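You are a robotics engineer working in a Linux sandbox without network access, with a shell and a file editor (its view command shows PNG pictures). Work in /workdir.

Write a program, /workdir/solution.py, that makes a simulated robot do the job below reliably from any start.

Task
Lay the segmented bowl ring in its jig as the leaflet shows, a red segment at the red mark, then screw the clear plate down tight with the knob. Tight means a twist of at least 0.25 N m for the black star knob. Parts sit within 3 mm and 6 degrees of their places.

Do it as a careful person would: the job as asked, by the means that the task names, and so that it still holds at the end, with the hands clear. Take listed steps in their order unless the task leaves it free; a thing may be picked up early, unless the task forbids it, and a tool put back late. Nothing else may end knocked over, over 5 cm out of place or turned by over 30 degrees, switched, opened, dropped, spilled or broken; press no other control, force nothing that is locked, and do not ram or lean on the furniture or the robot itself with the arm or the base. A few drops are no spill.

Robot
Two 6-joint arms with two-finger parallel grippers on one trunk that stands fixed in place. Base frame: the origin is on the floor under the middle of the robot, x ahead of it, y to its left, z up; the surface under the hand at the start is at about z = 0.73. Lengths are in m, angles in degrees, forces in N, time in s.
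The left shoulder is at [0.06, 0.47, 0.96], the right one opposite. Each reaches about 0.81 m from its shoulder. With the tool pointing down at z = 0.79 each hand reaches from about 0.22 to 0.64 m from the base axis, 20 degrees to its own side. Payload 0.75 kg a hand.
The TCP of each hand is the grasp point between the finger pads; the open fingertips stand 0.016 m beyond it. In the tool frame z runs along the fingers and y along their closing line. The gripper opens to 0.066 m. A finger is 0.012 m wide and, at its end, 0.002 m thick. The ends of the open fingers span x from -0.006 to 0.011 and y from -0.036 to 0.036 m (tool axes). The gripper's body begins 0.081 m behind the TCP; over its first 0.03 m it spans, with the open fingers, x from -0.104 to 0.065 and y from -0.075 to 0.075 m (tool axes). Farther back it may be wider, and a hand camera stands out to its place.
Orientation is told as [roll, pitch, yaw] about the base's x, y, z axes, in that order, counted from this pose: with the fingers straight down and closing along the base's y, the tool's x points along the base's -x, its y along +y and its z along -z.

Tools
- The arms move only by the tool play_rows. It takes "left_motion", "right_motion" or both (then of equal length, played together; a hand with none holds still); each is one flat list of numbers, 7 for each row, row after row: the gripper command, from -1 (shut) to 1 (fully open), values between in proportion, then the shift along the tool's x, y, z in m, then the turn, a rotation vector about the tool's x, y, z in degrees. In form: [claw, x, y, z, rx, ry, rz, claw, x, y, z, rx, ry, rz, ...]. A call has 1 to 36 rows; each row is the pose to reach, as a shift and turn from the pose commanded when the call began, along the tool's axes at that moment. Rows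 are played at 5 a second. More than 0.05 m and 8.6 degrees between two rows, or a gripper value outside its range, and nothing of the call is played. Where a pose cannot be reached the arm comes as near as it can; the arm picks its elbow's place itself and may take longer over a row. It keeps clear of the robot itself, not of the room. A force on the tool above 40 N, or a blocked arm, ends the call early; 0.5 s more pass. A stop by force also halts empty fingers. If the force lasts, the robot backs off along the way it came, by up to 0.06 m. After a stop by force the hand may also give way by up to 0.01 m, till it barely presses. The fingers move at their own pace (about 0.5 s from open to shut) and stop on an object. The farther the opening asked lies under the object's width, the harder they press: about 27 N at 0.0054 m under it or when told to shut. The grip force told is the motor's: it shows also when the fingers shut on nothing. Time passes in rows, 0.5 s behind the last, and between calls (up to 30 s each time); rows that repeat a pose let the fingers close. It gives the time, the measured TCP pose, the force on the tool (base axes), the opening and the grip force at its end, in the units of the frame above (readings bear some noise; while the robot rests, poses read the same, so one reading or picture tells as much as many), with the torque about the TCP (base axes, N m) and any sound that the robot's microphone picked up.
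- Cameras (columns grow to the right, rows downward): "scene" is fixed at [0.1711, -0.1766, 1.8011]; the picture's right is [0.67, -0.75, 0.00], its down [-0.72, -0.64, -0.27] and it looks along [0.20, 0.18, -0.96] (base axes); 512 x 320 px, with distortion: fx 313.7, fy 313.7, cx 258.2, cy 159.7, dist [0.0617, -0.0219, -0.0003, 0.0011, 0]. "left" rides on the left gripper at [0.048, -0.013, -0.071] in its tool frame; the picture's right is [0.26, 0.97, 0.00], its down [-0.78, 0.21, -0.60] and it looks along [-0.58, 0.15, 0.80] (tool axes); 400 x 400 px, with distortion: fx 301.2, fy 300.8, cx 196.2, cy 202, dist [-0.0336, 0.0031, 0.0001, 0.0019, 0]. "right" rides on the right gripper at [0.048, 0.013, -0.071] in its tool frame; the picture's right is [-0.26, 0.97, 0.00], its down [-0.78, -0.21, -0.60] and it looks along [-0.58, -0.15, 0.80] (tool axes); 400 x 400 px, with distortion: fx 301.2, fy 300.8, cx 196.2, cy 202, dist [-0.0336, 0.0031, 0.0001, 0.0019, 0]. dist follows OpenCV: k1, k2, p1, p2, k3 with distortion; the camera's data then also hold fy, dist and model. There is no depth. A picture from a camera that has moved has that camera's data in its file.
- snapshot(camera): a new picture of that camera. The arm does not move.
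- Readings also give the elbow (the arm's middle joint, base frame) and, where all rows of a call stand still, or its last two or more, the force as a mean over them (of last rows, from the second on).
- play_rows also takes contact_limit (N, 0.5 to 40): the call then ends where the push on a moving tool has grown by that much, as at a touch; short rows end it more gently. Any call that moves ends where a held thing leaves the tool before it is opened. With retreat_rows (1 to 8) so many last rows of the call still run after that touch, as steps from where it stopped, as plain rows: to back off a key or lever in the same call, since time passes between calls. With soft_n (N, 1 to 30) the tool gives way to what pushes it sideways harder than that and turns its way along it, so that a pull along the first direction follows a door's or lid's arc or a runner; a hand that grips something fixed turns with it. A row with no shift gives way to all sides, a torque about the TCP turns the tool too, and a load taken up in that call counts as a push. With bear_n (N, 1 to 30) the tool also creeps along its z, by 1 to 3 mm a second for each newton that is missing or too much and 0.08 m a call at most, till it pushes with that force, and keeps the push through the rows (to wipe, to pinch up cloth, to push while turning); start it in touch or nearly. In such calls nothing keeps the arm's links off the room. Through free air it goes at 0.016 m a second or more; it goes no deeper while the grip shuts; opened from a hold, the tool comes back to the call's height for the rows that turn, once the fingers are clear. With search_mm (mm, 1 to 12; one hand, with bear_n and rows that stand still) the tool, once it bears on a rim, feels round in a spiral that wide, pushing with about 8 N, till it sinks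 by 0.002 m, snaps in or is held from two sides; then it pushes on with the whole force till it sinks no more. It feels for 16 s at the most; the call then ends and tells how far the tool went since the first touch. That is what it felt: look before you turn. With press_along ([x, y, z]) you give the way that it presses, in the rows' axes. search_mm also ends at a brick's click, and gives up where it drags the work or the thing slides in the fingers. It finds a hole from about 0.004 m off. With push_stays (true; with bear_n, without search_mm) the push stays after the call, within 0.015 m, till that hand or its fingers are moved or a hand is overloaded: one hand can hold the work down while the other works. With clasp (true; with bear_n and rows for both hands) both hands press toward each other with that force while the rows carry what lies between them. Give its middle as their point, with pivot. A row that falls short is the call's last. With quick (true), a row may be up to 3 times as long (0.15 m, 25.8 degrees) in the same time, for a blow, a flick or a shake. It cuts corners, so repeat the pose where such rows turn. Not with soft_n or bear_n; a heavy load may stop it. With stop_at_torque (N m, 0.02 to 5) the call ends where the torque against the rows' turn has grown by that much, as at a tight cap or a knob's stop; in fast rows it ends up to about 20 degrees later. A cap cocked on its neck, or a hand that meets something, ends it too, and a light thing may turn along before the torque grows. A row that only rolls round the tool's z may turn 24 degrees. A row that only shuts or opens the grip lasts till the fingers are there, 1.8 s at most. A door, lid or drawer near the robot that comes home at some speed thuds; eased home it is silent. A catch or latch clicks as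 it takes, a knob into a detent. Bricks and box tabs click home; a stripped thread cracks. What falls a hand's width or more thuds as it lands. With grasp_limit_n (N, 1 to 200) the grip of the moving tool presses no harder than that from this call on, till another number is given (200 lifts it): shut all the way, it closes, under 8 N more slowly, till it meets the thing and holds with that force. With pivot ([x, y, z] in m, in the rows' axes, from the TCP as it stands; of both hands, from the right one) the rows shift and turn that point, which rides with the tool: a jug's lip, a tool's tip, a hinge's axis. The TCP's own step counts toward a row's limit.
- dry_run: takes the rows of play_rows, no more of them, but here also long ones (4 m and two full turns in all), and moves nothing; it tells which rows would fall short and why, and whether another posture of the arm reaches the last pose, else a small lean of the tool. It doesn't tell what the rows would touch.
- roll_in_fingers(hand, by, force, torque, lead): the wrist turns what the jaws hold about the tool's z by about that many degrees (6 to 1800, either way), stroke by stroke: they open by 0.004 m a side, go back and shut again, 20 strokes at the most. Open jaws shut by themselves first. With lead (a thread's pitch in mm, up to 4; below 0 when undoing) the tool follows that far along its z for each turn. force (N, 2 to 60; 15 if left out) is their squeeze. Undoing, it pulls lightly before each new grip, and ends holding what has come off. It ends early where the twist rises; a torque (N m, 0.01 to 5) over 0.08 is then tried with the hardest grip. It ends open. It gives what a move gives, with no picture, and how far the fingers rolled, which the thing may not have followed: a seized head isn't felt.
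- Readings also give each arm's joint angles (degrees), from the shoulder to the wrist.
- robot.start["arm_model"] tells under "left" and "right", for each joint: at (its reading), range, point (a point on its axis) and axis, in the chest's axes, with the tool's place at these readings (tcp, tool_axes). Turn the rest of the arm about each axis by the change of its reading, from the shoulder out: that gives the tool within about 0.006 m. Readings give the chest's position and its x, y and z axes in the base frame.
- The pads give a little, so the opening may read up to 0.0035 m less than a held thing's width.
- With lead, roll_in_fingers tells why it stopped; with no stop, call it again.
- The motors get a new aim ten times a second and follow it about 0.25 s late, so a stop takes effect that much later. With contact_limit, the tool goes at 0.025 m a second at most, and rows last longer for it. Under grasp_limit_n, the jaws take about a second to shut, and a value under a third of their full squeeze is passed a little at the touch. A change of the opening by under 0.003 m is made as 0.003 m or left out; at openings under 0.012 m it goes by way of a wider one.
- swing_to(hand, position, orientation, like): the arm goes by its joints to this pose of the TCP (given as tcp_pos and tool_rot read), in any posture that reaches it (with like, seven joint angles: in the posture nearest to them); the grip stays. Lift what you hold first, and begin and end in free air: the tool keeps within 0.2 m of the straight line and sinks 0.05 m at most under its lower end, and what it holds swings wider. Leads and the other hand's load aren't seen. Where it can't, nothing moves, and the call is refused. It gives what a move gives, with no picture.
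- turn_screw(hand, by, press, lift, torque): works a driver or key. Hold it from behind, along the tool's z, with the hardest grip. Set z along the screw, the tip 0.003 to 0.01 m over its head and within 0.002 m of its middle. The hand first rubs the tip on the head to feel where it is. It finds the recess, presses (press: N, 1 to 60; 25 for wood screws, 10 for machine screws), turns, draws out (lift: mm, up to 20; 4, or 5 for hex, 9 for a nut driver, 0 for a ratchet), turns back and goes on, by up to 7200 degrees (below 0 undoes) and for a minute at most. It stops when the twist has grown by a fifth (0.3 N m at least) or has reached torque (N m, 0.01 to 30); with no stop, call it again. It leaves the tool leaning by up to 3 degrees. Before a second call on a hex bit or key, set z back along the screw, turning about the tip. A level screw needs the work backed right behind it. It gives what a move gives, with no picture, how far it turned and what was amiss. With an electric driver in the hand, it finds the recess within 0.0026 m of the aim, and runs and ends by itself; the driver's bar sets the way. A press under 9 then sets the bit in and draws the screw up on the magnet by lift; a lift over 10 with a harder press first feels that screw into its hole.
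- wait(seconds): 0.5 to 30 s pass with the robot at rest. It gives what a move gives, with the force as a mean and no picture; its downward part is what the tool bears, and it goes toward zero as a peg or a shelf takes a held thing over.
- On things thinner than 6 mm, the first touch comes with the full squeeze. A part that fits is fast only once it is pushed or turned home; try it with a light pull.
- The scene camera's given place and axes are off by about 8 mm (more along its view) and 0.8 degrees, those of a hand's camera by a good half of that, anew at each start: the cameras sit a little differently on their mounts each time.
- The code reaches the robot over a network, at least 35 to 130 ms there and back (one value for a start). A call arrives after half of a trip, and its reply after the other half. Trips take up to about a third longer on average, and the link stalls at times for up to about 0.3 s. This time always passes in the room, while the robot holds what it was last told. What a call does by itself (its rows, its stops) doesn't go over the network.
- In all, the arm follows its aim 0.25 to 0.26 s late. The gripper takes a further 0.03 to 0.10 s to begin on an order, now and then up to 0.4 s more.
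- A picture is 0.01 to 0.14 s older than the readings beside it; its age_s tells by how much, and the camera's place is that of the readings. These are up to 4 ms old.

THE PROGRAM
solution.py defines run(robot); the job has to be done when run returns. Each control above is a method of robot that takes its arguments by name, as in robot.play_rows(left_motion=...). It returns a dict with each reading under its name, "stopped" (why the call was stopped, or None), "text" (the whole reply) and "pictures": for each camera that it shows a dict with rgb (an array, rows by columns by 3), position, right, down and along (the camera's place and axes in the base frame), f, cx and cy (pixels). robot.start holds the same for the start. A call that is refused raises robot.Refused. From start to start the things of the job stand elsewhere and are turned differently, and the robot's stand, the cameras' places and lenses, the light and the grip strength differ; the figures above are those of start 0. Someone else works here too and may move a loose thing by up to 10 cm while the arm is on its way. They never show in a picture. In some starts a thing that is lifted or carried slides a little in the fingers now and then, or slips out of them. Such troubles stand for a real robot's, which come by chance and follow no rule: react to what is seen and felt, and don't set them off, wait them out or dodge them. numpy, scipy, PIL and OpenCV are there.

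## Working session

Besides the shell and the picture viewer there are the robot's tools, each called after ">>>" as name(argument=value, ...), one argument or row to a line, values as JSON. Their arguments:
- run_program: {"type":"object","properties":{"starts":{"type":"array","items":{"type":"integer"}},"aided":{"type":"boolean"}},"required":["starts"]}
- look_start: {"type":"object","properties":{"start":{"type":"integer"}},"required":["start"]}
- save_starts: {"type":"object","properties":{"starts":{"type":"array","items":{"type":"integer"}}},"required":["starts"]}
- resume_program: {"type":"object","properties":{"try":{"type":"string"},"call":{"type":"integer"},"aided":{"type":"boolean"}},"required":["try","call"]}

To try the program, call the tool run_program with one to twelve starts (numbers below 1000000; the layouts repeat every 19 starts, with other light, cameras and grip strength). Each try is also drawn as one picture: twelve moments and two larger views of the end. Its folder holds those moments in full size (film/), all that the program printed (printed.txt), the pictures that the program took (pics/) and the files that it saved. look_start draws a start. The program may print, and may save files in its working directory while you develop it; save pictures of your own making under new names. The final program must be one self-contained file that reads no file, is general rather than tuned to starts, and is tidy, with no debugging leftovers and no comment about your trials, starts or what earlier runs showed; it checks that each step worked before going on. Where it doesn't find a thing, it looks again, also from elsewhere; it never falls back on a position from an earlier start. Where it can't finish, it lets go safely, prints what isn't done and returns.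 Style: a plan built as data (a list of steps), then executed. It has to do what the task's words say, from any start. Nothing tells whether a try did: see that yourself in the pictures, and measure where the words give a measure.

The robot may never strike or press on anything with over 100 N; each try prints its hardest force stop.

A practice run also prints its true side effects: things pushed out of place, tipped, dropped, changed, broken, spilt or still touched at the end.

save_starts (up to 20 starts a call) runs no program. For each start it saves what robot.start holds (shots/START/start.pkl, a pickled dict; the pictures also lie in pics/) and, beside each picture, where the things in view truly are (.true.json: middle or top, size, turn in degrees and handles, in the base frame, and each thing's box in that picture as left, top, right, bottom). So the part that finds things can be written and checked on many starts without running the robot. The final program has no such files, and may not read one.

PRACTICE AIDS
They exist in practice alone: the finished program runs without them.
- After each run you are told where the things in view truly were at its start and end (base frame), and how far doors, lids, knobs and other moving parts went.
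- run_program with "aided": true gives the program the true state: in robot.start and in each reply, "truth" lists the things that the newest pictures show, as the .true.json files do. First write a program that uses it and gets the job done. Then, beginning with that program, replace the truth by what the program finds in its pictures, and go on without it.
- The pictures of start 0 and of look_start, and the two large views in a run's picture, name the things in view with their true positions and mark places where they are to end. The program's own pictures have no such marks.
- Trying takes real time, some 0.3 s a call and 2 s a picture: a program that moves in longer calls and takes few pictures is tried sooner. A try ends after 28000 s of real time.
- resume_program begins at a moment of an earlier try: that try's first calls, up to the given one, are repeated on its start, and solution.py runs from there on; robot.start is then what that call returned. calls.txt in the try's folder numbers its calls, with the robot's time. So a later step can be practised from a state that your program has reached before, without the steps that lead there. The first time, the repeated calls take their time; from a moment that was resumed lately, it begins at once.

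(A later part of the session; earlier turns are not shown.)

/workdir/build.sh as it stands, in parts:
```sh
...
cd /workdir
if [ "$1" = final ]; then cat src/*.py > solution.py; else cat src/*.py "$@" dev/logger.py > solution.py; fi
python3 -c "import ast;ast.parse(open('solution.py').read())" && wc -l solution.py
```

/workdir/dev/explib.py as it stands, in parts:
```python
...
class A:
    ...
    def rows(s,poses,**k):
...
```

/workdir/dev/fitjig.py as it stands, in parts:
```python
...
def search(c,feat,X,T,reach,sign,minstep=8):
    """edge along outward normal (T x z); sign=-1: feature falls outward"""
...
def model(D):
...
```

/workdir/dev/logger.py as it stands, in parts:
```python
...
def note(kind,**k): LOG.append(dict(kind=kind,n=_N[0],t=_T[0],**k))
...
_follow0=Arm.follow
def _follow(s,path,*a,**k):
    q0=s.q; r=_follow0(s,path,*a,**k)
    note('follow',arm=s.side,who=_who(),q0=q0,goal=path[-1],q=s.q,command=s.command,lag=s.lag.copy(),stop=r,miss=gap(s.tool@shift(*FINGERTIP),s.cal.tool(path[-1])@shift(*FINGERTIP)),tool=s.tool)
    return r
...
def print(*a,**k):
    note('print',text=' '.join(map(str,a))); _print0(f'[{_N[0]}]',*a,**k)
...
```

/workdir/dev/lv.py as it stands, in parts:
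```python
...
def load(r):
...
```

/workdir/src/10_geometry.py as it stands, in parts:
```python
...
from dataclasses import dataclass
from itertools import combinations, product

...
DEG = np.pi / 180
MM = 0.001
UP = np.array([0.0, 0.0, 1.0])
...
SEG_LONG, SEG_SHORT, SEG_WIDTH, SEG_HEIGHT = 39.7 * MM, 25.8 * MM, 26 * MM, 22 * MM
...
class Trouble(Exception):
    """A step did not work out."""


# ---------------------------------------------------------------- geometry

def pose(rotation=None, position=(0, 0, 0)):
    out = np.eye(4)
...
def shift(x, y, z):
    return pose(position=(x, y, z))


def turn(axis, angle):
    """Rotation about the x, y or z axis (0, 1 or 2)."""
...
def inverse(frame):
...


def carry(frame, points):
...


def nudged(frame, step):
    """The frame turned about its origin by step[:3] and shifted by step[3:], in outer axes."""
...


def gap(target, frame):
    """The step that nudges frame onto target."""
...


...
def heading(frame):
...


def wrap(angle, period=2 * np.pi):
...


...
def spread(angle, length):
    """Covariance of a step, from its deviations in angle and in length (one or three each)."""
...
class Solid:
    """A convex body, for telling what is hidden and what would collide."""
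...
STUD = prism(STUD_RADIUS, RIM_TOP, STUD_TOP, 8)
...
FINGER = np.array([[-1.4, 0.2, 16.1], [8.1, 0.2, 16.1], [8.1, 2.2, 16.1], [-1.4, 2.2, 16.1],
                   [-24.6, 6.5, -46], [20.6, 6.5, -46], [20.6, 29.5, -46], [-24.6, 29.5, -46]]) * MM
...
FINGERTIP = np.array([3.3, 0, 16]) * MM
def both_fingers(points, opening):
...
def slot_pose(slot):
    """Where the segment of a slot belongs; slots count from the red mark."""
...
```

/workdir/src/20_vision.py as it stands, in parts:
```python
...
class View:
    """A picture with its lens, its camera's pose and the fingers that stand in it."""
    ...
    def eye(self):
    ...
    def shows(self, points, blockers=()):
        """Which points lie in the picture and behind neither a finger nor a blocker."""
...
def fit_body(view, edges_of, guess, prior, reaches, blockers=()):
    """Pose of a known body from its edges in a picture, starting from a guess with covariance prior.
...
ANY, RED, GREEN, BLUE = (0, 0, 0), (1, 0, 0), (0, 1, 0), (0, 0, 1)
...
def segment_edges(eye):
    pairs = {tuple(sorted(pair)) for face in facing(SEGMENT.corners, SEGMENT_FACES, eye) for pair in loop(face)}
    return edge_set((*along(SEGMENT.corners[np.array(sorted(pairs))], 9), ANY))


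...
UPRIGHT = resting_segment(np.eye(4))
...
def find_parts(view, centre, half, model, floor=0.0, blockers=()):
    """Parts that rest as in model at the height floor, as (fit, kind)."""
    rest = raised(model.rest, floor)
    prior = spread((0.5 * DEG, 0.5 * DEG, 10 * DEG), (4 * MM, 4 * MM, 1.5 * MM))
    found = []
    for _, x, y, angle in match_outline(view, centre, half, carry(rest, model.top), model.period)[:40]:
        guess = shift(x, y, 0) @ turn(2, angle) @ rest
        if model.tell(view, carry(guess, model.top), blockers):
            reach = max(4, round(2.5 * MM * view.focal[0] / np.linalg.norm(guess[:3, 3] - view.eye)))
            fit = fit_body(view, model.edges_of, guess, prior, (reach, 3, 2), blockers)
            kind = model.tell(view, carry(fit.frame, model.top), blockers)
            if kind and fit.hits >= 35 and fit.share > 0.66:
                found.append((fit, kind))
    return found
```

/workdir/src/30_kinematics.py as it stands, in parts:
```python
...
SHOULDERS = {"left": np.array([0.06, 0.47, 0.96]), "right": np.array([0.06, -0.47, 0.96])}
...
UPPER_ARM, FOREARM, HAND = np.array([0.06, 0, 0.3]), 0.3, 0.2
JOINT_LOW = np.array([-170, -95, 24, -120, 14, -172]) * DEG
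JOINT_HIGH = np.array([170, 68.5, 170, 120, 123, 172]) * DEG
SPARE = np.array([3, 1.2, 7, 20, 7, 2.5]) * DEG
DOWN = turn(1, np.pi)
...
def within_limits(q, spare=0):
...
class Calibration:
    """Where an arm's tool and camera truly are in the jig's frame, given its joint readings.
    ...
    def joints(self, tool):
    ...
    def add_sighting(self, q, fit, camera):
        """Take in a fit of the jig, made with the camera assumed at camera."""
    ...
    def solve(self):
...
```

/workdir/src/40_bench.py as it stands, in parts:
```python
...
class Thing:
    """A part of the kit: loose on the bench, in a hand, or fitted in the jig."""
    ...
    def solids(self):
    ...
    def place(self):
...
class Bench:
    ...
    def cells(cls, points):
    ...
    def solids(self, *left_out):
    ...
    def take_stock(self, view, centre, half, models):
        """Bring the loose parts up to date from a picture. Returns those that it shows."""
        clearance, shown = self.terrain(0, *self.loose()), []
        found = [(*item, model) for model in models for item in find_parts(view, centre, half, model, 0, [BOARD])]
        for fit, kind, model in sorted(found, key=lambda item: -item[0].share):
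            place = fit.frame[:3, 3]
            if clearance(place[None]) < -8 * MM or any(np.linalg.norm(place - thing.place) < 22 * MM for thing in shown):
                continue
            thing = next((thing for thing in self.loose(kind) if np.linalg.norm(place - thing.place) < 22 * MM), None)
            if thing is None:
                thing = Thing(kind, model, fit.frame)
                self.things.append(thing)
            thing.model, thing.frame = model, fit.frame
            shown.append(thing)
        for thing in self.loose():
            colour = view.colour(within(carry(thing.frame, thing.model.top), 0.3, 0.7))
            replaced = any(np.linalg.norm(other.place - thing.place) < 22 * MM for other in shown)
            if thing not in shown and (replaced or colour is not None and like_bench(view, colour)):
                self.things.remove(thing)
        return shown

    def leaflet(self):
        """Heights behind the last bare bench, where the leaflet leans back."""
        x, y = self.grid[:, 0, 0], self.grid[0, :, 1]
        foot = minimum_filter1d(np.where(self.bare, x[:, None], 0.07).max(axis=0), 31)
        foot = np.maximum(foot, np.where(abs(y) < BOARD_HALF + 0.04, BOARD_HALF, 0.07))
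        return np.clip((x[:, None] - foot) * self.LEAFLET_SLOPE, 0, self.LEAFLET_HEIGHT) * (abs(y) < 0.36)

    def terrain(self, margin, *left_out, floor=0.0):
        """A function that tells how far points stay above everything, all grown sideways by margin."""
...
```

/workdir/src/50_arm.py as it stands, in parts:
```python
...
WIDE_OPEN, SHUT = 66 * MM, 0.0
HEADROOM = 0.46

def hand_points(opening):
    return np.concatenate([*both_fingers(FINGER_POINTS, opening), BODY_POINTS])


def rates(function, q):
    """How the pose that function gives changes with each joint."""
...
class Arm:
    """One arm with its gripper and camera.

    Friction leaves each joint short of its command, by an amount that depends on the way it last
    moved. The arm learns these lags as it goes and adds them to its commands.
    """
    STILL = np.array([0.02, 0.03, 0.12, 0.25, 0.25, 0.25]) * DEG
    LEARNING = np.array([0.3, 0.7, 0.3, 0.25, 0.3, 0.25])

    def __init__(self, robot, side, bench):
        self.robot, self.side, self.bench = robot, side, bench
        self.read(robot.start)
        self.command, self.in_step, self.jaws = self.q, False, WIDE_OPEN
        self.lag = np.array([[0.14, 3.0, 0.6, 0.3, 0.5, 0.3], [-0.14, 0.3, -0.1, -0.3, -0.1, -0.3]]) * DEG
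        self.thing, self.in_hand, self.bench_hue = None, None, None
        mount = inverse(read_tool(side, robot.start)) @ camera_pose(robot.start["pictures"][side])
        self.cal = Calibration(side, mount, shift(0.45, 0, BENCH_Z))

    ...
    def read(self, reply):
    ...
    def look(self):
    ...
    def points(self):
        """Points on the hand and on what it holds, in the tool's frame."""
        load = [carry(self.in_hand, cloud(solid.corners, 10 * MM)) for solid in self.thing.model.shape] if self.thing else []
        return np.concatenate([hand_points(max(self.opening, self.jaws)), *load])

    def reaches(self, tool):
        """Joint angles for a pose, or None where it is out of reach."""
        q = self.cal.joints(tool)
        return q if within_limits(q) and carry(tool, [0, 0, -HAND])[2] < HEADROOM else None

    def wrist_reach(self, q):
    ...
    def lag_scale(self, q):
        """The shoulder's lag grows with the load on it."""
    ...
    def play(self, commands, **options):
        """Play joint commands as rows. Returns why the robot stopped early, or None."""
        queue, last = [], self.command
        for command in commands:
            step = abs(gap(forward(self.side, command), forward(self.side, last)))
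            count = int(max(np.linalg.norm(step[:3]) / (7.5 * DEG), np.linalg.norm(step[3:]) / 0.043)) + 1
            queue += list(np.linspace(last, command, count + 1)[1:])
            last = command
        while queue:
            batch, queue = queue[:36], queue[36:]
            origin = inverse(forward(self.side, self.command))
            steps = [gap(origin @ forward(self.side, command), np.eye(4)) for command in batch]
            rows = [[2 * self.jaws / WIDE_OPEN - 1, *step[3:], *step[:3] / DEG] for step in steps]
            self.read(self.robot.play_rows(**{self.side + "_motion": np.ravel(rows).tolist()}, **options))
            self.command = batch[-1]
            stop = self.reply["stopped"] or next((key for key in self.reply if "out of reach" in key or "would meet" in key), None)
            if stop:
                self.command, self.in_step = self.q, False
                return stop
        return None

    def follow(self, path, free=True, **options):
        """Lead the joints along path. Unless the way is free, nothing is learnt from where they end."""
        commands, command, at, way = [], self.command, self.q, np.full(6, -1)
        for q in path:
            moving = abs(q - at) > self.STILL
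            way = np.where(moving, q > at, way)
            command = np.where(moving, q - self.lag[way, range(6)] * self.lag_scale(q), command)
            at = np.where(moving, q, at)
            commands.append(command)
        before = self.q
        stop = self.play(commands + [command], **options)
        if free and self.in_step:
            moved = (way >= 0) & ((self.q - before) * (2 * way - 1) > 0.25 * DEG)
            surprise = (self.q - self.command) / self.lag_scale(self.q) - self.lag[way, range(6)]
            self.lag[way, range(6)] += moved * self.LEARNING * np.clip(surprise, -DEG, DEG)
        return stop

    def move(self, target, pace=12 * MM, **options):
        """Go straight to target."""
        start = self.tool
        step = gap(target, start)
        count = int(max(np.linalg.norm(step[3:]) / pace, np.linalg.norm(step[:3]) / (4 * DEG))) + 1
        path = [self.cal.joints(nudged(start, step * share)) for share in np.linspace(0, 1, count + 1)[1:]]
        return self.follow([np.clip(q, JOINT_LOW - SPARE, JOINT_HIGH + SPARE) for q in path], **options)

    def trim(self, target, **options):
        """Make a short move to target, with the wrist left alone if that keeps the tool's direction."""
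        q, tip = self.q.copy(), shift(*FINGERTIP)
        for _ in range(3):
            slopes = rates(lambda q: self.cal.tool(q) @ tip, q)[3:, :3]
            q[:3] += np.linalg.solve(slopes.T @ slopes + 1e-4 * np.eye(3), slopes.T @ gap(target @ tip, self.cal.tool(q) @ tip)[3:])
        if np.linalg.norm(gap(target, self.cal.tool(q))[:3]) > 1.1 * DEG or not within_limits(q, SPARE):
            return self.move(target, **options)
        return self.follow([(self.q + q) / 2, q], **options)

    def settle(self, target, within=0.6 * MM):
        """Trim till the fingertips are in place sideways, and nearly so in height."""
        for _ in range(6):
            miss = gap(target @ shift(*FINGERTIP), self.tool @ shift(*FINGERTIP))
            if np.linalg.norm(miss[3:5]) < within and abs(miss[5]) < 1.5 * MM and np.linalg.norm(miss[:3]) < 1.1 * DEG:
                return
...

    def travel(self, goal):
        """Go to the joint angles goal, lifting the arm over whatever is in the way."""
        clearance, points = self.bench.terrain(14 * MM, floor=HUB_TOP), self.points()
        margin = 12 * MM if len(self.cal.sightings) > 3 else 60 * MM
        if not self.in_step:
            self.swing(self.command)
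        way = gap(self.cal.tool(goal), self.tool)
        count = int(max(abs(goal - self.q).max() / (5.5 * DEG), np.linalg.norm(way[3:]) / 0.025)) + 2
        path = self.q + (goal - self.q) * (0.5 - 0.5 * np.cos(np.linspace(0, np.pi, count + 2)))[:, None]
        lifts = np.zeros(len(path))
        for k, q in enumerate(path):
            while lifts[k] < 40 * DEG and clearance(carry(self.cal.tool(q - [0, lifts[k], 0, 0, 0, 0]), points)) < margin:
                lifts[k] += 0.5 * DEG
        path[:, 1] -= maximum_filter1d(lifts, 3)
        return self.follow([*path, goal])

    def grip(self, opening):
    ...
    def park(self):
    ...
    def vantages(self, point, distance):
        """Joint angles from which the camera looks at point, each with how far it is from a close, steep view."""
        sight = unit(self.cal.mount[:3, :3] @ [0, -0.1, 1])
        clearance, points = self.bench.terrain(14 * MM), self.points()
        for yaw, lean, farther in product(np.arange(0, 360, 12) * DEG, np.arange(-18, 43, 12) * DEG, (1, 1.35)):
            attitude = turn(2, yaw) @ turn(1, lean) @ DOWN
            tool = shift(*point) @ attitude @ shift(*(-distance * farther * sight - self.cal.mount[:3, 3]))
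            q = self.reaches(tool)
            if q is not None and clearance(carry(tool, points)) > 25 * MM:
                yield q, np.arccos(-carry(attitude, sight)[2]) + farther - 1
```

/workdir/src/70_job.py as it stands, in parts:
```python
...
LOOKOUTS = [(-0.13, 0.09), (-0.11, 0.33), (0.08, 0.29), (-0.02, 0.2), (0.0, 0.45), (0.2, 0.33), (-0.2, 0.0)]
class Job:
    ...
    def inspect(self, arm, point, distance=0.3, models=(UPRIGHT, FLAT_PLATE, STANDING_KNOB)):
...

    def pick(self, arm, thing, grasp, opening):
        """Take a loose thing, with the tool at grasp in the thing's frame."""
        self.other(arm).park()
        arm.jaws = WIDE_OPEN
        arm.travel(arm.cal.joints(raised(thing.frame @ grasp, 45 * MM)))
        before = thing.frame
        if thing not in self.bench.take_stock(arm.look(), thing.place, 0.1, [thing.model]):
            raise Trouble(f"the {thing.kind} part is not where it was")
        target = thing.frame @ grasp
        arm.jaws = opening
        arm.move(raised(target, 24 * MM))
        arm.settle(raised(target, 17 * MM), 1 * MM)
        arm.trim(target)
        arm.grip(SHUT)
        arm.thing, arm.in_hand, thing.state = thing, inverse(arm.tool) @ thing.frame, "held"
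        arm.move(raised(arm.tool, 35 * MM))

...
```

```bash
cd /workdir && python3 - <<'EOF'
p='src/50_arm.py'; s=open(p).read()
s=s.replace('''    STILL = np.array([0.02, 0.03, 0.12, 0.25, 0.25, 0.25]) * DEG
    LEARNING = np.array([0.3, 0.7, 0.3, 0.25, 0.3, 0.25])''','''    ONSET = np.array([0.15, 0.05, 0.5, 1, 1, 1]) * DEG
    LEARNING = np.array([0.3, 0.6, 0.25, 0.15, 0.15, 0.15])''')
s=s.replace('[[0.14, 3.0, 0.6, 0.3, 0.5, 0.3], [-0.14, 0.3, -0.1, -0.3, -0.1, -0.3]]','[[0.14, 3.0, 0.7, 0.3, 0.25, 0.3], [-0.17, 0.3, -0.05, -0.3, -0.3, -0.3]]')
a=s.index('    def follow('); b=s.index('    def travel(')
s=s[:a]+'''    def follow(self, path, free=True, **options):
        """Lead the joints along path. Unless the way is free, nothing is learnt from where they end."""
        commands, at, way = [], self.q, np.zeros(6)
        for q in path:
            way, at = np.clip(way + (q - at) / self.ONSET, -1, 1), q
            shares = np.array([1 - way, 1 + way]) / 2
            commands.append(q - (shares * self.lag).sum(axis=0) * self.lag_scale(q))
        self.play(commands + commands[-1:], **options)
        if free:
            surprise = np.clip((self.q - at) / self.lag_scale(at), -DEG, DEG)
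            self.lag += self.LEARNING * surprise * shares / (shares ** 2).sum(axis=0)

    def move(self, target, **options):
        """Go straight to target."""
        start = self.tool
        step = gap(target, start)
        count = int(max(np.linalg.norm(step[3:]) / (12 * MM), np.linalg.norm(step[:3]) / (4 * DEG))) + 1
        path = [self.cal.joints(nudged(start, step * share)) for share in np.linspace(0, 1, count + 1)[1:]]
        self.follow([np.clip(q, JOINT_LOW - SPARE, JOINT_HIGH + SPARE) for q in path], **options)

    def offset_joints(self, q, offset):
        """Joint angles that shift the fingertips by offset from where q has them, with the wrist as in q."""
        def tip(q):
            return self.cal.tool(q) @ shift(*FINGERTIP)

        goal, q = tip(q)[:3, 3] + offset, q.copy()
        for _ in range(3):
            q[:3] += np.linalg.solve(rates(tip, q)[3:, :3], goal - tip(q)[:3, 3])
        return np.clip(q, JOINT_LOW - SPARE, JOINT_HIGH + SPARE)

    def glide(self, target, *offsets, **options):
        """Go through offsets from target. The wrist, whose play is the worst, keeps the angles it has at target."""
        final, path = np.clip(self.cal.joints(target), JOINT_LOW - SPARE, JOINT_HIGH + SPARE), [self.q]
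        for offset in offsets:
            q = self.offset_joints(final, offset)
            count = int(np.linalg.norm(gap(self.cal.tool(q), self.cal.tool(path[-1]))[3:]) / (6 * MM)) + 1
            path += list(np.linspace(path[-1], q, count + 1)[1:])
        self.follow(path[1:], **options)

    def rise(self, height):
        """Go straight up, out of touch with things."""
        self.follow([self.offset_joints(self.q, UP * share * height) for share in (0.1, 0.25, 0.5, 0.75, 1)])

'''+s[b:]
s=s.replace("        return self.follow([*path, goal])","        self.follow([*path, goal])")
s=s.replace('''        """Play joint commands as rows. Returns why the robot stopped early, or None."""''','''        """Play joint commands as rows."""''')
s=s.replace('''                self.command, self.in_step = self.q, False
                return stop
        return None
''','''                self.command, self.in_step = self.q, False
                raise Stopped(f"the {self.side} arm stopped: {stop}")
''')
s=s.replace('''    def reaches(self, tool):
        """Joint angles for a pose, or None where it is out of reach."""
        q = self.cal.joints(tool)
        return q if within_limits(q) and carry(tool, [0, 0, -HAND])[2] < HEADROOM else None
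''','''    def reaches(self, tool, spare=0):
        return within_limits(self.cal.joints(tool), spare) and carry(tool, [0, 0, -HAND])[2] < HEADROOM
''').replace('''            q = self.reaches(tool)
            if q is not None and clearance(carry(tool, points)) > 25 * MM:
                yield q, np''','''            if self.reaches(tool) and clearance(carry(tool, points)) > 25 * MM:
                yield self.cal.joints(tool), np''')
s=s.replace('''def hand_points(opening):''','''@cache
def hand_points(opening):''').replace("hand_points(max(self.opening, self.jaws))","hand_points(round(max(self.opening, self.jaws), 3))")
open(p,'w').write(s)

p='src/10_geometry.py'; s=open(p).read()
s=s.replace('from itertools','from functools import cache\nfrom itertools').replace('''    """A step did not work out."""
''','''    """A step did not work out."""


class Stopped(Trouble):
    """The robot ended a motion early."""
''')
open(p,'w').write(s)

p='src/20_vision.py'; s=open(p).read()
s=s.replace('np.array(sorted(pairs))], 9), ANY))','np.array(sorted(pairs))], 13), ANY))').replace('fit.hits >= 35 and','fit.hits >= 40 and')
open(p,'w').write(s)

p='src/40_bench.py'; s=open(p).read()
s=s.replace('''            shown.append(thing)
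''','''            shown.append(thing)
            self.bare |= np.linalg.norm(self.grid - place[:2], axis=-1) < 32 * MM
''')
s=s.replace('''    def leaflet(self):''','''    def free_spots(self, near, radius, *left_out):
        """Places on bare bench with room for a thing of that radius, the nearest first."""
        room = cv2.distanceTransform(self.bare.astype(np.uint8), cv2.DIST_L2, 5) * self.CELL
        spots = np.r_[[near[:2]], self.grid[::12, ::12].reshape(-1, 2)]
        clearance = self.terrain(radius + 18 * MM, *left_out)
        spots = [spot for spot in spots[room[self.cells(spots)] > radius + 4 * MM] if clearance(np.r_[spot, 0][None]) == 0]
        return sorted(spots, key=lambda spot: np.linalg.norm(spot - near[:2]))

    def leaflet(self):''')
open(p,'w').write(s)

p='dev/logger.py'; s=open(p).read()
s=s.replace("q0=s.q; r=_follow0(s,path,*a,**k)\n    note('follow',","q0=s.q; r='exc'\n    try: r=_follow0(s,path,*a,**k)\n    finally: note('follow',")
open(p,'w').write(s)

p='src/70_job.py'; s=open(p).read()
a=s.index('    def pick(')
s=s[:a]+'''    def search(self, kind):
        """Loose parts of a kind; if none is known, look over the bench till one shows."""
        points = [(x, y * side) for x, y in LOOKOUTS for side in (-1, 1)]
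        for distance, point in product((0.3, 0.22), points):
            if self.bench.loose(kind):
                break
            self.inspect(self.nearest_arm(point), point, distance)
        if not self.bench.loose(kind):
            raise Trouble(f"no loose {kind} part was found")
        return self.bench.loose(kind)

    def nearest_arm(self, point):
        return min(self.arms, key=lambda arm: np.linalg.norm(carry(arm.cal.jig, np.r_[point, 0][:3]) - SHOULDERS[arm.side]))

    # ------------------------------------------------------------ taking and letting go

    def pick(self, arm, thing, grasp):
        """Take a loose thing and lift it."""
        self.other(arm).park()
        arm.jaws = WIDE_OPEN
        arm.travel(arm.offset_joints(arm.cal.joints(thing.frame @ grasp.tool), UP * 45 * MM))
        view, believed = arm.look(), thing.frame
        if thing not in self.bench.take_stock(view, thing.place, 0.13, [thing.model]):
            self.bench.things = [other for other in self.bench.things if other is not thing]
            self.inspect(arm, thing.place[:2])
            raise Trouble(f"the {thing.kind} part was not where it had been")
        thing.frame = aligned(thing.frame, believed, thing.model.period)
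        target = thing.frame @ grasp.tool
        if np.linalg.norm(thing.place - believed[:3, 3]) > 12 * MM or not arm.reaches(target, SPARE / 2):
            raise Trouble(f"the {thing.kind} part lies otherwise than it seemed")
        arm.jaws = grasp.opening
        arm.glide(target, UP * 30 * MM)
        arm.glide(target, UP * 19 * MM)
        arm.glide(target, UP * 0, free=False)
        if arm.tool[2, 3] - target[2, 3] > 4.5 * MM:
            raise Trouble(f"the fingers did not get down beside the {thing.kind} part")
        arm.grip(SHUT)
        centred = grasp.tool.copy()
        centred[:3, 3] += centred[:3, :3] @ (carry(inverse(target), arm.tool[:3, 3]) * [1, 0, 1])
        arm.thing, arm.in_hand, thing.state = thing, inverse(centred), "held"
        if abs(arm.opening - grasp.width) > 3.5 * MM:
            self.let_go(arm, grasp.opening, "loose")
            raise Trouble(f"the {thing.kind} part did not come between the fingers as it should")
        arm.rise(32 * MM)
        self.check_hold(arm, arm.look())

    def check_hold(self, arm, view):
        """Measure how the held thing lies between the fingers."""
        in_tool = View(view.picture, arm.cal.mount)
        fingers = [Solid(corners) for corners in both_fingers(FINGER, arm.opening + MM)]

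        def fitted(guess, prior, reaches):
            return fit_body(in_tool, arm.thing.model.edges_of, guess, prior, reaches, fingers)

        if arm.opening < 12 * MM:
            raise Trouble(f"the {arm.thing.kind} part slipped out")
        loose = spread((4 * DEG, 8 * DEG, 2 * DEG), (4 * MM, 0.7 * MM, 4 * MM))
        fit = fitted(arm.in_hand, spread(0.7 * DEG, (1.5 * MM, 0.5 * MM, 1 * MM)), (9, 6, 4, 3))
        for x, z, pitch in product((0, -5 * MM, 5 * MM), (0, 5 * MM), (0, -14 * DEG, 14 * DEG)):
            if fit.share > 0.8:
                break
            other = fitted(nudged(arm.in_hand, np.array([0, pitch, 0, x, 0, z])), loose, (16, 10, 6, 4, 3))
            fit = other if other.share > fit.share + 0.08 and other.hits > 20 else fit
        if fit.share < 0.55:
            raise Trouble(f"the {arm.thing.kind} part cannot be made out between the fingers")
        arm.in_hand = fit.frame

    def let_go(self, arm, opening, state):
        thing = arm.thing
        thing.frame, thing.state = arm.tool @ arm.in_hand, state
        arm.thing = None
        arm.grip(opening)
        arm.rise(38 * MM)

    def put_down(self, arm, frame):
        """Stand the held thing on the bench at frame."""
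        thing, opening = arm.thing, min(arm.opening + 14 * MM, WIDE_OPEN)
        arm.travel(arm.offset_joints(arm.cal.joints(frame @ inverse(arm.in_hand)), UP * 38 * MM))
        self.check_hold(arm, arm.look())
        arm.glide(frame @ inverse(arm.in_hand), UP * 10 * MM)
        arm.glide(frame @ inverse(arm.in_hand), UP * -MM, free=False)
        self.let_go(arm, opening, "loose")
        thing.frame = frame

    def fetch(self, kind, wanted):
        """Get a part of a kind into a hand by one of the wanted (cost, arm, grasp); returns that arm.

        Where no part lies so that it can be taken that way, one is first set down so that it can.
        """
        if not wanted:
            raise Trouble(f"no arm reaches the place of the {kind} part")
        for _ in range(3):
            things = self.search(kind)
            plan = direct_pick(self.bench, things, wanted, wanted[0][0] + REGRASP_COST)
            detour = None if plan else staging(self.bench, things, self.arms, wanted)
            if detour is None:
                plan = plan or direct_pick(self.bench, things, wanted, np.inf)
                if plan is None:
                    raise Trouble(f"no {kind} part can be grasped")
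                self.pick(*plan)
                return plan[0]
            self.pick(*detour[:3])
            self.put_down(detour[0], detour[3])
        raise Trouble(f"the {kind} part could not be brought within reach")

    def sight_jig(self, arm, view):
        """Where the jig shows in a close picture; the arm's calibration learns from it too."""
        blockers = [STUD, *self.bench.solids()]
        if arm.thing:
            blockers += [solid.at(arm.tool @ arm.in_hand) for solid in arm.thing.model.shape[-1:]]
        fit = fit_body(view, jig_edges, np.eye(4), spread(0.5 * DEG, 2 * MM), (7, 5, 3, 2), blockers)
        if fit.hits > 40 and fit.share > 0.6:
            arm.cal.add_sighting(arm.q, fit, view.frame)
            arm.cal.solve()
            view.frame = arm.tool @ arm.cal.mount
            fit = fit_body(view, jig_edges, np.eye(4), spread(0.12 * DEG, 0.6 * MM), (3, 2), blockers)
            return fit.frame
        return np.eye(4)

    # ------------------------------------------------------------ the ring

    def lay(self, colour, slot):
        """Put a segment of that colour into its slot."""
        arm = self.fetch(colour, ways_to_lay(self.bench, self.arms, slot))
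        thing, outward = arm.thing, -slot_pose(slot)[:3, 1]
        tilt = least_tilt(self.bench, arm, inverse(arm.in_hand), slot, SPARE / 2)
        if tilt is None:
            raise Trouble(f"the {colour} segment cannot be laid as it is held")
        entry = outward * entry_offset(slot, tilt)
        arm.travel(arm.offset_joints(arm.cal.joints(seat(slot, tilt) @ inverse(arm.in_hand)), entry + UP * 34 * MM))
        view = arm.look()
        self.check_hold(arm, view)
        target = self.sight_jig(arm, view) @ seat(slot, tilt) @ inverse(arm.in_hand)
        arm.glide(target, entry + UP * 26 * MM)
        arm.glide(target, entry + UP * 9 * MM, free=not slot % 2)
        if slot % 2:
            wedged = outward * max(SEG_HEIGHT * np.sin(tilt) - 2.3 * MM, 0)
            arm.glide(target, wedged + UP * 8 * MM, free=False)
            arm.glide(target, wedged, UP * -MM, free=False)
        else:
            arm.glide(target, UP * -MM, free=False)
        print(f"slot {slot} {arm.side} tilt {tilt / DEG:.0f} left", gap(arm.tool, target)[3:] / MM)
        self.let_go(arm, SEG_WIDTH + 11 * MM, "fitted")
        arm.grip(55 * MM)
        view = arm.look()
        thing.frame = slot_pose(slot)
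        jig = self.sight_jig(arm, view)
        fit = fit_body(view, segment_edges, jig @ slot_pose(slot), spread(4 * DEG, 2.5 * MM), (12, 8, 5, 3, 2), self.bench.solids(thing))
        print("   seated", fit.hits, round(fit.share, 2), gap(inverse(jig @ slot_pose(slot)) @ fit.frame, np.eye(4)) / np.r_[[DEG] * 3, [MM] * 3])
'''
open(p,'w').write(s)
EOF
cat > src/60_planning.py <<'EOF'


# ---------------------------------------------------------------- choosing grasps

REGRASP_COST = 3.0


@dataclass(eq=False)
class Grasp:
    """The tool's pose in a thing's frame, the thing's width there, and how wide the fingers come."""
    tool: np.ndarray
    width: float
    opening: float
    cost: float


def lean_cost(lean):
    """The tool leans toward the side away from its camera when lean is positive; that keeps the view."""
    return (lean / (25 * DEG if lean > 0 else 15 * DEG)) ** 2


def segment_grasps():
    """Across the parallel faces, with the tool leaning along them."""
    for flip, lean in product((0, np.pi), np.arange(-25, 41, 5) * DEG):
        tip = shift(-8 * MM * lean / (40 * DEG), 0, (5 * abs(np.sin(lean)) - 2) * MM)
        yield Grasp(turn(2, flip) @ tip @ turn(1, lean) @ DOWN @ shift(*-FINGERTIP), SEG_WIDTH - MM, 40 * MM, lean_cost(lean))


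GRASPS = {UPRIGHT: list(segment_grasps())}


def aligned(frame, like, period):
    """The frame of a thing that repeats every period, turned to be nearest to like."""
    angle = heading(like) - heading(frame)
    return frame @ turn(2, angle - wrap(angle, period)) if period < np.pi else frame


def can_grasp(arm, frame, grasp, clearance):
    tool = frame @ grasp.tool
    return arm.reaches(tool) and clearance(carry(tool, hand_points(grasp.opening))) > 1.5 * MM


def direct_pick(bench, things, wanted, dearest):
    """The cheapest (arm, thing, grasp) that takes one of things in one of the wanted ways, or None."""
    clearances = {thing: bench.terrain(4 * MM, thing) for thing in things}
    for (cost, arm, grasp), thing in product(wanted, things):
        if cost <= dearest and grasp in GRASPS[thing.model] and can_grasp(arm, thing.frame, grasp, clearances[thing]):
            return arm, thing, grasp
    return None


def staging(bench, things, arms, wanted):
    """(arm, thing, grasp, frame) that sets one of things down where it can be taken in a wanted way, or None."""
    best = [way for way in wanted if way[0] <= wanted[0][0] + 0.7][:6]
    plans = []
    for thing in things:
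        near, wide = bench.terrain(4 * MM, thing), bench.terrain(10 * MM, thing)
        takes = sorted(((arm, grasp) for arm, grasp in product(arms, GRASPS[thing.model])
                        if can_grasp(arm, thing.frame, grasp, near)), key=lambda take: take[1].cost)
        for spot in bench.free_spots(thing.place, 24 * MM, thing) if takes else []:
            frames = [shift(*spot, 0) @ turn(2, yaw) @ thing.model.rest for yaw in np.arange(0, 360, 20) * DEG]
            frames = [frame for frame in frames if any(
                all(can_grasp(arm, frame @ slack, grasp, wide) for slack in SLACK) for _, arm, grasp in best)]
            plan = next(((arm, thing, grasp, frame) for (arm, grasp), frame in product(takes, frames)
                         if can_grasp(arm, frame, grasp, wide)), None)
            if plan:
                plans.append((plan[2].cost + 3 * np.linalg.norm(spot - thing.place[:2]), plan))
                break
    return min(plans, key=lambda plan: plan[0])[1] if plans else None


SLACK = [np.eye(4), shift(5 * MM, 5 * MM, 0) @ turn(2, 5 * DEG), shift(-5 * MM, -5 * MM, 0) @ turn(2, -5 * DEG),
         shift(5 * MM, -5 * MM, 0), shift(-5 * MM, 5 * MM, 0)]


def seat(slot, tilt):
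    """Pose of a segment in its slot, tilted toward the stud about its inner bottom edge."""
    edge = shift(0, SEG_WIDTH / 2, -SEG_HEIGHT / 2)
    return slot_pose(slot) @ edge @ shift(0, -4 * MM * np.tan(tilt), 0) @ turn(0, -tilt) @ inverse(edge)


def entry_offset(slot, tilt):
    """How far outward a segment comes down; one that goes between two others is then wedged inward."""
    return 6 * MM + 13 * MM * np.tan(tilt) if slot % 2 else 0


def least_tilt(bench, arm, tool, slot, spare=0):
    """The least tilt at which an arm reaches a slot with the tool so placed on the segment, or None."""
    points = hand_points(SEG_WIDTH + 11 * MM)
    points = points[points[:, 2] < -8 * MM]
    for tilt in np.arange(0, 23, 2) * DEG:
        target = seat(slot, tilt) @ tool
        entry = shift(*-slot_pose(slot)[:3, 1] * entry_offset(slot, tilt) / 2)
        if arm.reaches(target, spare) and arm.reaches(entry @ target, spare):
            return tilt if bench.terrain(4 * MM)(carry(target, points)) > 1.5 * MM else None
    return None


def ways_to_lay(bench, arms, slot):
    """(cost, arm, grasp) for each way to bring a segment into a slot, the cheapest first."""
    ways = []
    for arm, grasp in product(arms, GRASPS[UPRIGHT]):
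        tilt = least_tilt(bench, arm, grasp.tool, slot)
        if tilt is not None:
            ways.append((grasp.cost * (1.5 if slot % 2 else 1) + tilt / (2.5 * DEG), arm, grasp))
    return sorted(ways, key=lambda way: way[0])
EOF
cat > dev/t9.py <<'EOF'
from lv import *
import time
class R: start=pickle.load(open('../shots/7/start.pkl','rb'))
job=Job(R); job.bench.bare[:]=job.bench.grid[...,0]<0.11
def lean(g): z=g.tool[:3,2]; return round(np.arcsin(g.tool[2,0])/DEG)
for x,y in ((.515,0),(.515,-.05),(.515,-.1),(.515,-.15),(.465,.05),(.465,0),(.465,-.05),(.465,-.1),(.465,-.15),(.415,-.05),(.415,-.1)):
    for arm in job.arms: arm.cal=Calibration(arm.side,arm.cal.told_mount,shift(x,y,0.73))
    job.bench.things=[]; o={}; t=time.time()
    for slot in (0,4,8,2,6,10,1,3,5,7,9,11):
        w=ways_to_lay(job.bench,job.arms,slot)
        o[slot]=f"{w[0][1].side[0]}{lean(w[0][2]):+d}/{least_tilt(job.bench,w[0][1],w[0][2].tool,slot)/DEG:.0f}({len(w)})" if w else 'NONE'
        job.bench.things.append(Thing('red',UPRIGHT,slot_pose(slot),'fitted'))
    print(x,y,' '.join(f'{k}:{o[k]:12}' for k in range(12)),round(time.time()-t))
EOF
cd dev; python3 t9.py
```

```text
0.515 0 0:r+5/0(24)    1:r+0/0(24)    2:r+0/0(22)    3:r+5/0(14)    4:r+15/0(9)    5:r+25/0(7)    6:r+35/14(4)   7:l+25/0(7)    8:l+15/0(9)    9:l+5/0(14)    10:l+0/0(22)    11:l+0/0(24)    1
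0.515 -0.05 0:r+0/0(23)    1:r+0/0(29)    2:r+0/0(26)    3:r+0/0(17)    4:r-5/0(13)    5:r+15/0(11)   6:r+40/2(8)    7:l+40/0(2)    8:l+25/0(5)    9:l+25/0(13)   10:r+15/0(11)   11:r+5/0(13)    1
0.515 -0.1 0:r+0/0(23)    1:r+0/0(28)    2:r+0/0(27)    3:r+0/0(21)    4:r+0/0(16)    5:r+5/0(15)    6:r+25/0(16)   7:r+5/14(10)   8:l+40/0(18)   9:r+15/0(15)   10:r+0/0(15)    11:r+0/0(17)    1
0.515 -0.15 0:r+0/0(26)    1:r+0/0(28)    2:r+0/0(28)    3:r+0/0(23)    4:r+0/0(19)    5:r+0/0(18)    6:r+5/0(19)    7:r+5/6(22)    8:r+15/0(20)   9:r+0/0(18)    10:r+0/0(17)    11:r+0/0(21)    1
0.465 0.05 0:l+0/0(33)    1:l+0/0(30)    2:r+0/0(27)    3:r+5/0(27)    4:r+15/0(24)   5:r+25/0(18)   6:l+15/0(18)   7:l+5/0(15)    8:l+0/0(17)    9:l+0/0(22)    10:l+0/0(33)    11:l+0/0(35)    1
0.465 0 0:r+0/0(32)    1:r+0/0(36)    2:r+0/0(37)    3:r+0/0(23)    4:r+5/0(13)    5:r+15/0(11)   6:r+35/0(16)   7:l+15/0(11)   8:l+5/0(13)    9:l+0/0(23)    10:l+0/0(37)    11:l+0/0(36)    1
0.465 -0.05 0:r+0/0(33)    1:r+0/0(35)    2:r+0/0(33)    3:r+0/0(22)    4:r+0/0(17)    5:r+5/0(15)    6:r+15/0(18)   7:l+25/0(18)   8:l+15/0(24)   9:l+5/0(27)    10:l+0/0(27)    11:r+0/0(30)    1
0.465 -0.1 0:r+0/0(30)    1:r+0/0(30)    2:r+0/0(29)    3:r+0/0(25)    4:r+0/0(21)    5:r+0/0(19)    6:r+0/0(20)    7:r+15/2(22)   8:r+15/0(26)   9:r+0/0(23)    10:r+0/0(19)    11:r+0/0(21)    1
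0.465 -0.15 0:r+0/0(28)    1:r+0/0(28)    2:r+0/0(28)    3:r+0/0(25)    4:r+0/0(22)    5:r+0/0(23)    6:r+0/0(24)    7:r+0/0(25)    8:r+0/0(24)    9:r+0/0(23)    10:r+0/0(21)    11:r+0/0(25)    1
0.415 -0.05 0:r+0/0(39)    1:r+0/0(36)    2:r+0/0(37)    3:r+0/0(27)    4:r+0/0(21)    5:r+0/0(18)    6:r+0/0(28)    7:l+15/0(28)   8:l+5/0(37)    9:l+0/0(37)    10:r+0/0(45)    11:r+0/0(39)    2
0.415 -0.1 0:r+0/0(36)    1:r+0/0(31)    2:r+0/0(30)    3:r+0/0(25)    4:r+0/0(23)    5:r+0/0(23)    6:r+0/0(26)    7:r+0/0(30)    8:r+0/0(31)    9:r+0/0(33)    10:r+0/0(23)    11:r+0/0(34)    1
```

```bash
cd /workdir; ls; wc -l src/*.py; cat build.sh
```

```text
build.sh
dev
pics
runs
shots
solution.py
src
start0
  190 src/10_geometry.py
  337 src/20_vision.py
   95 src/30_kinematics.py
  102 src/40_bench.py
  193 src/50_arm.py
  106 src/60_planning.py
  232 src/70_job.py
 1255 total
#!/bin/bash
# usage: build.sh [final | extra dev files...]
cd /workdir
if [ "$1" = final ]; then cat src/*.py > solution.py; else cat src/*.py "$@" dev/logger.py > solution.py; fi
python3 -c "import ast;ast.parse(open('solution.py').read())" && wc -l solution.py
```

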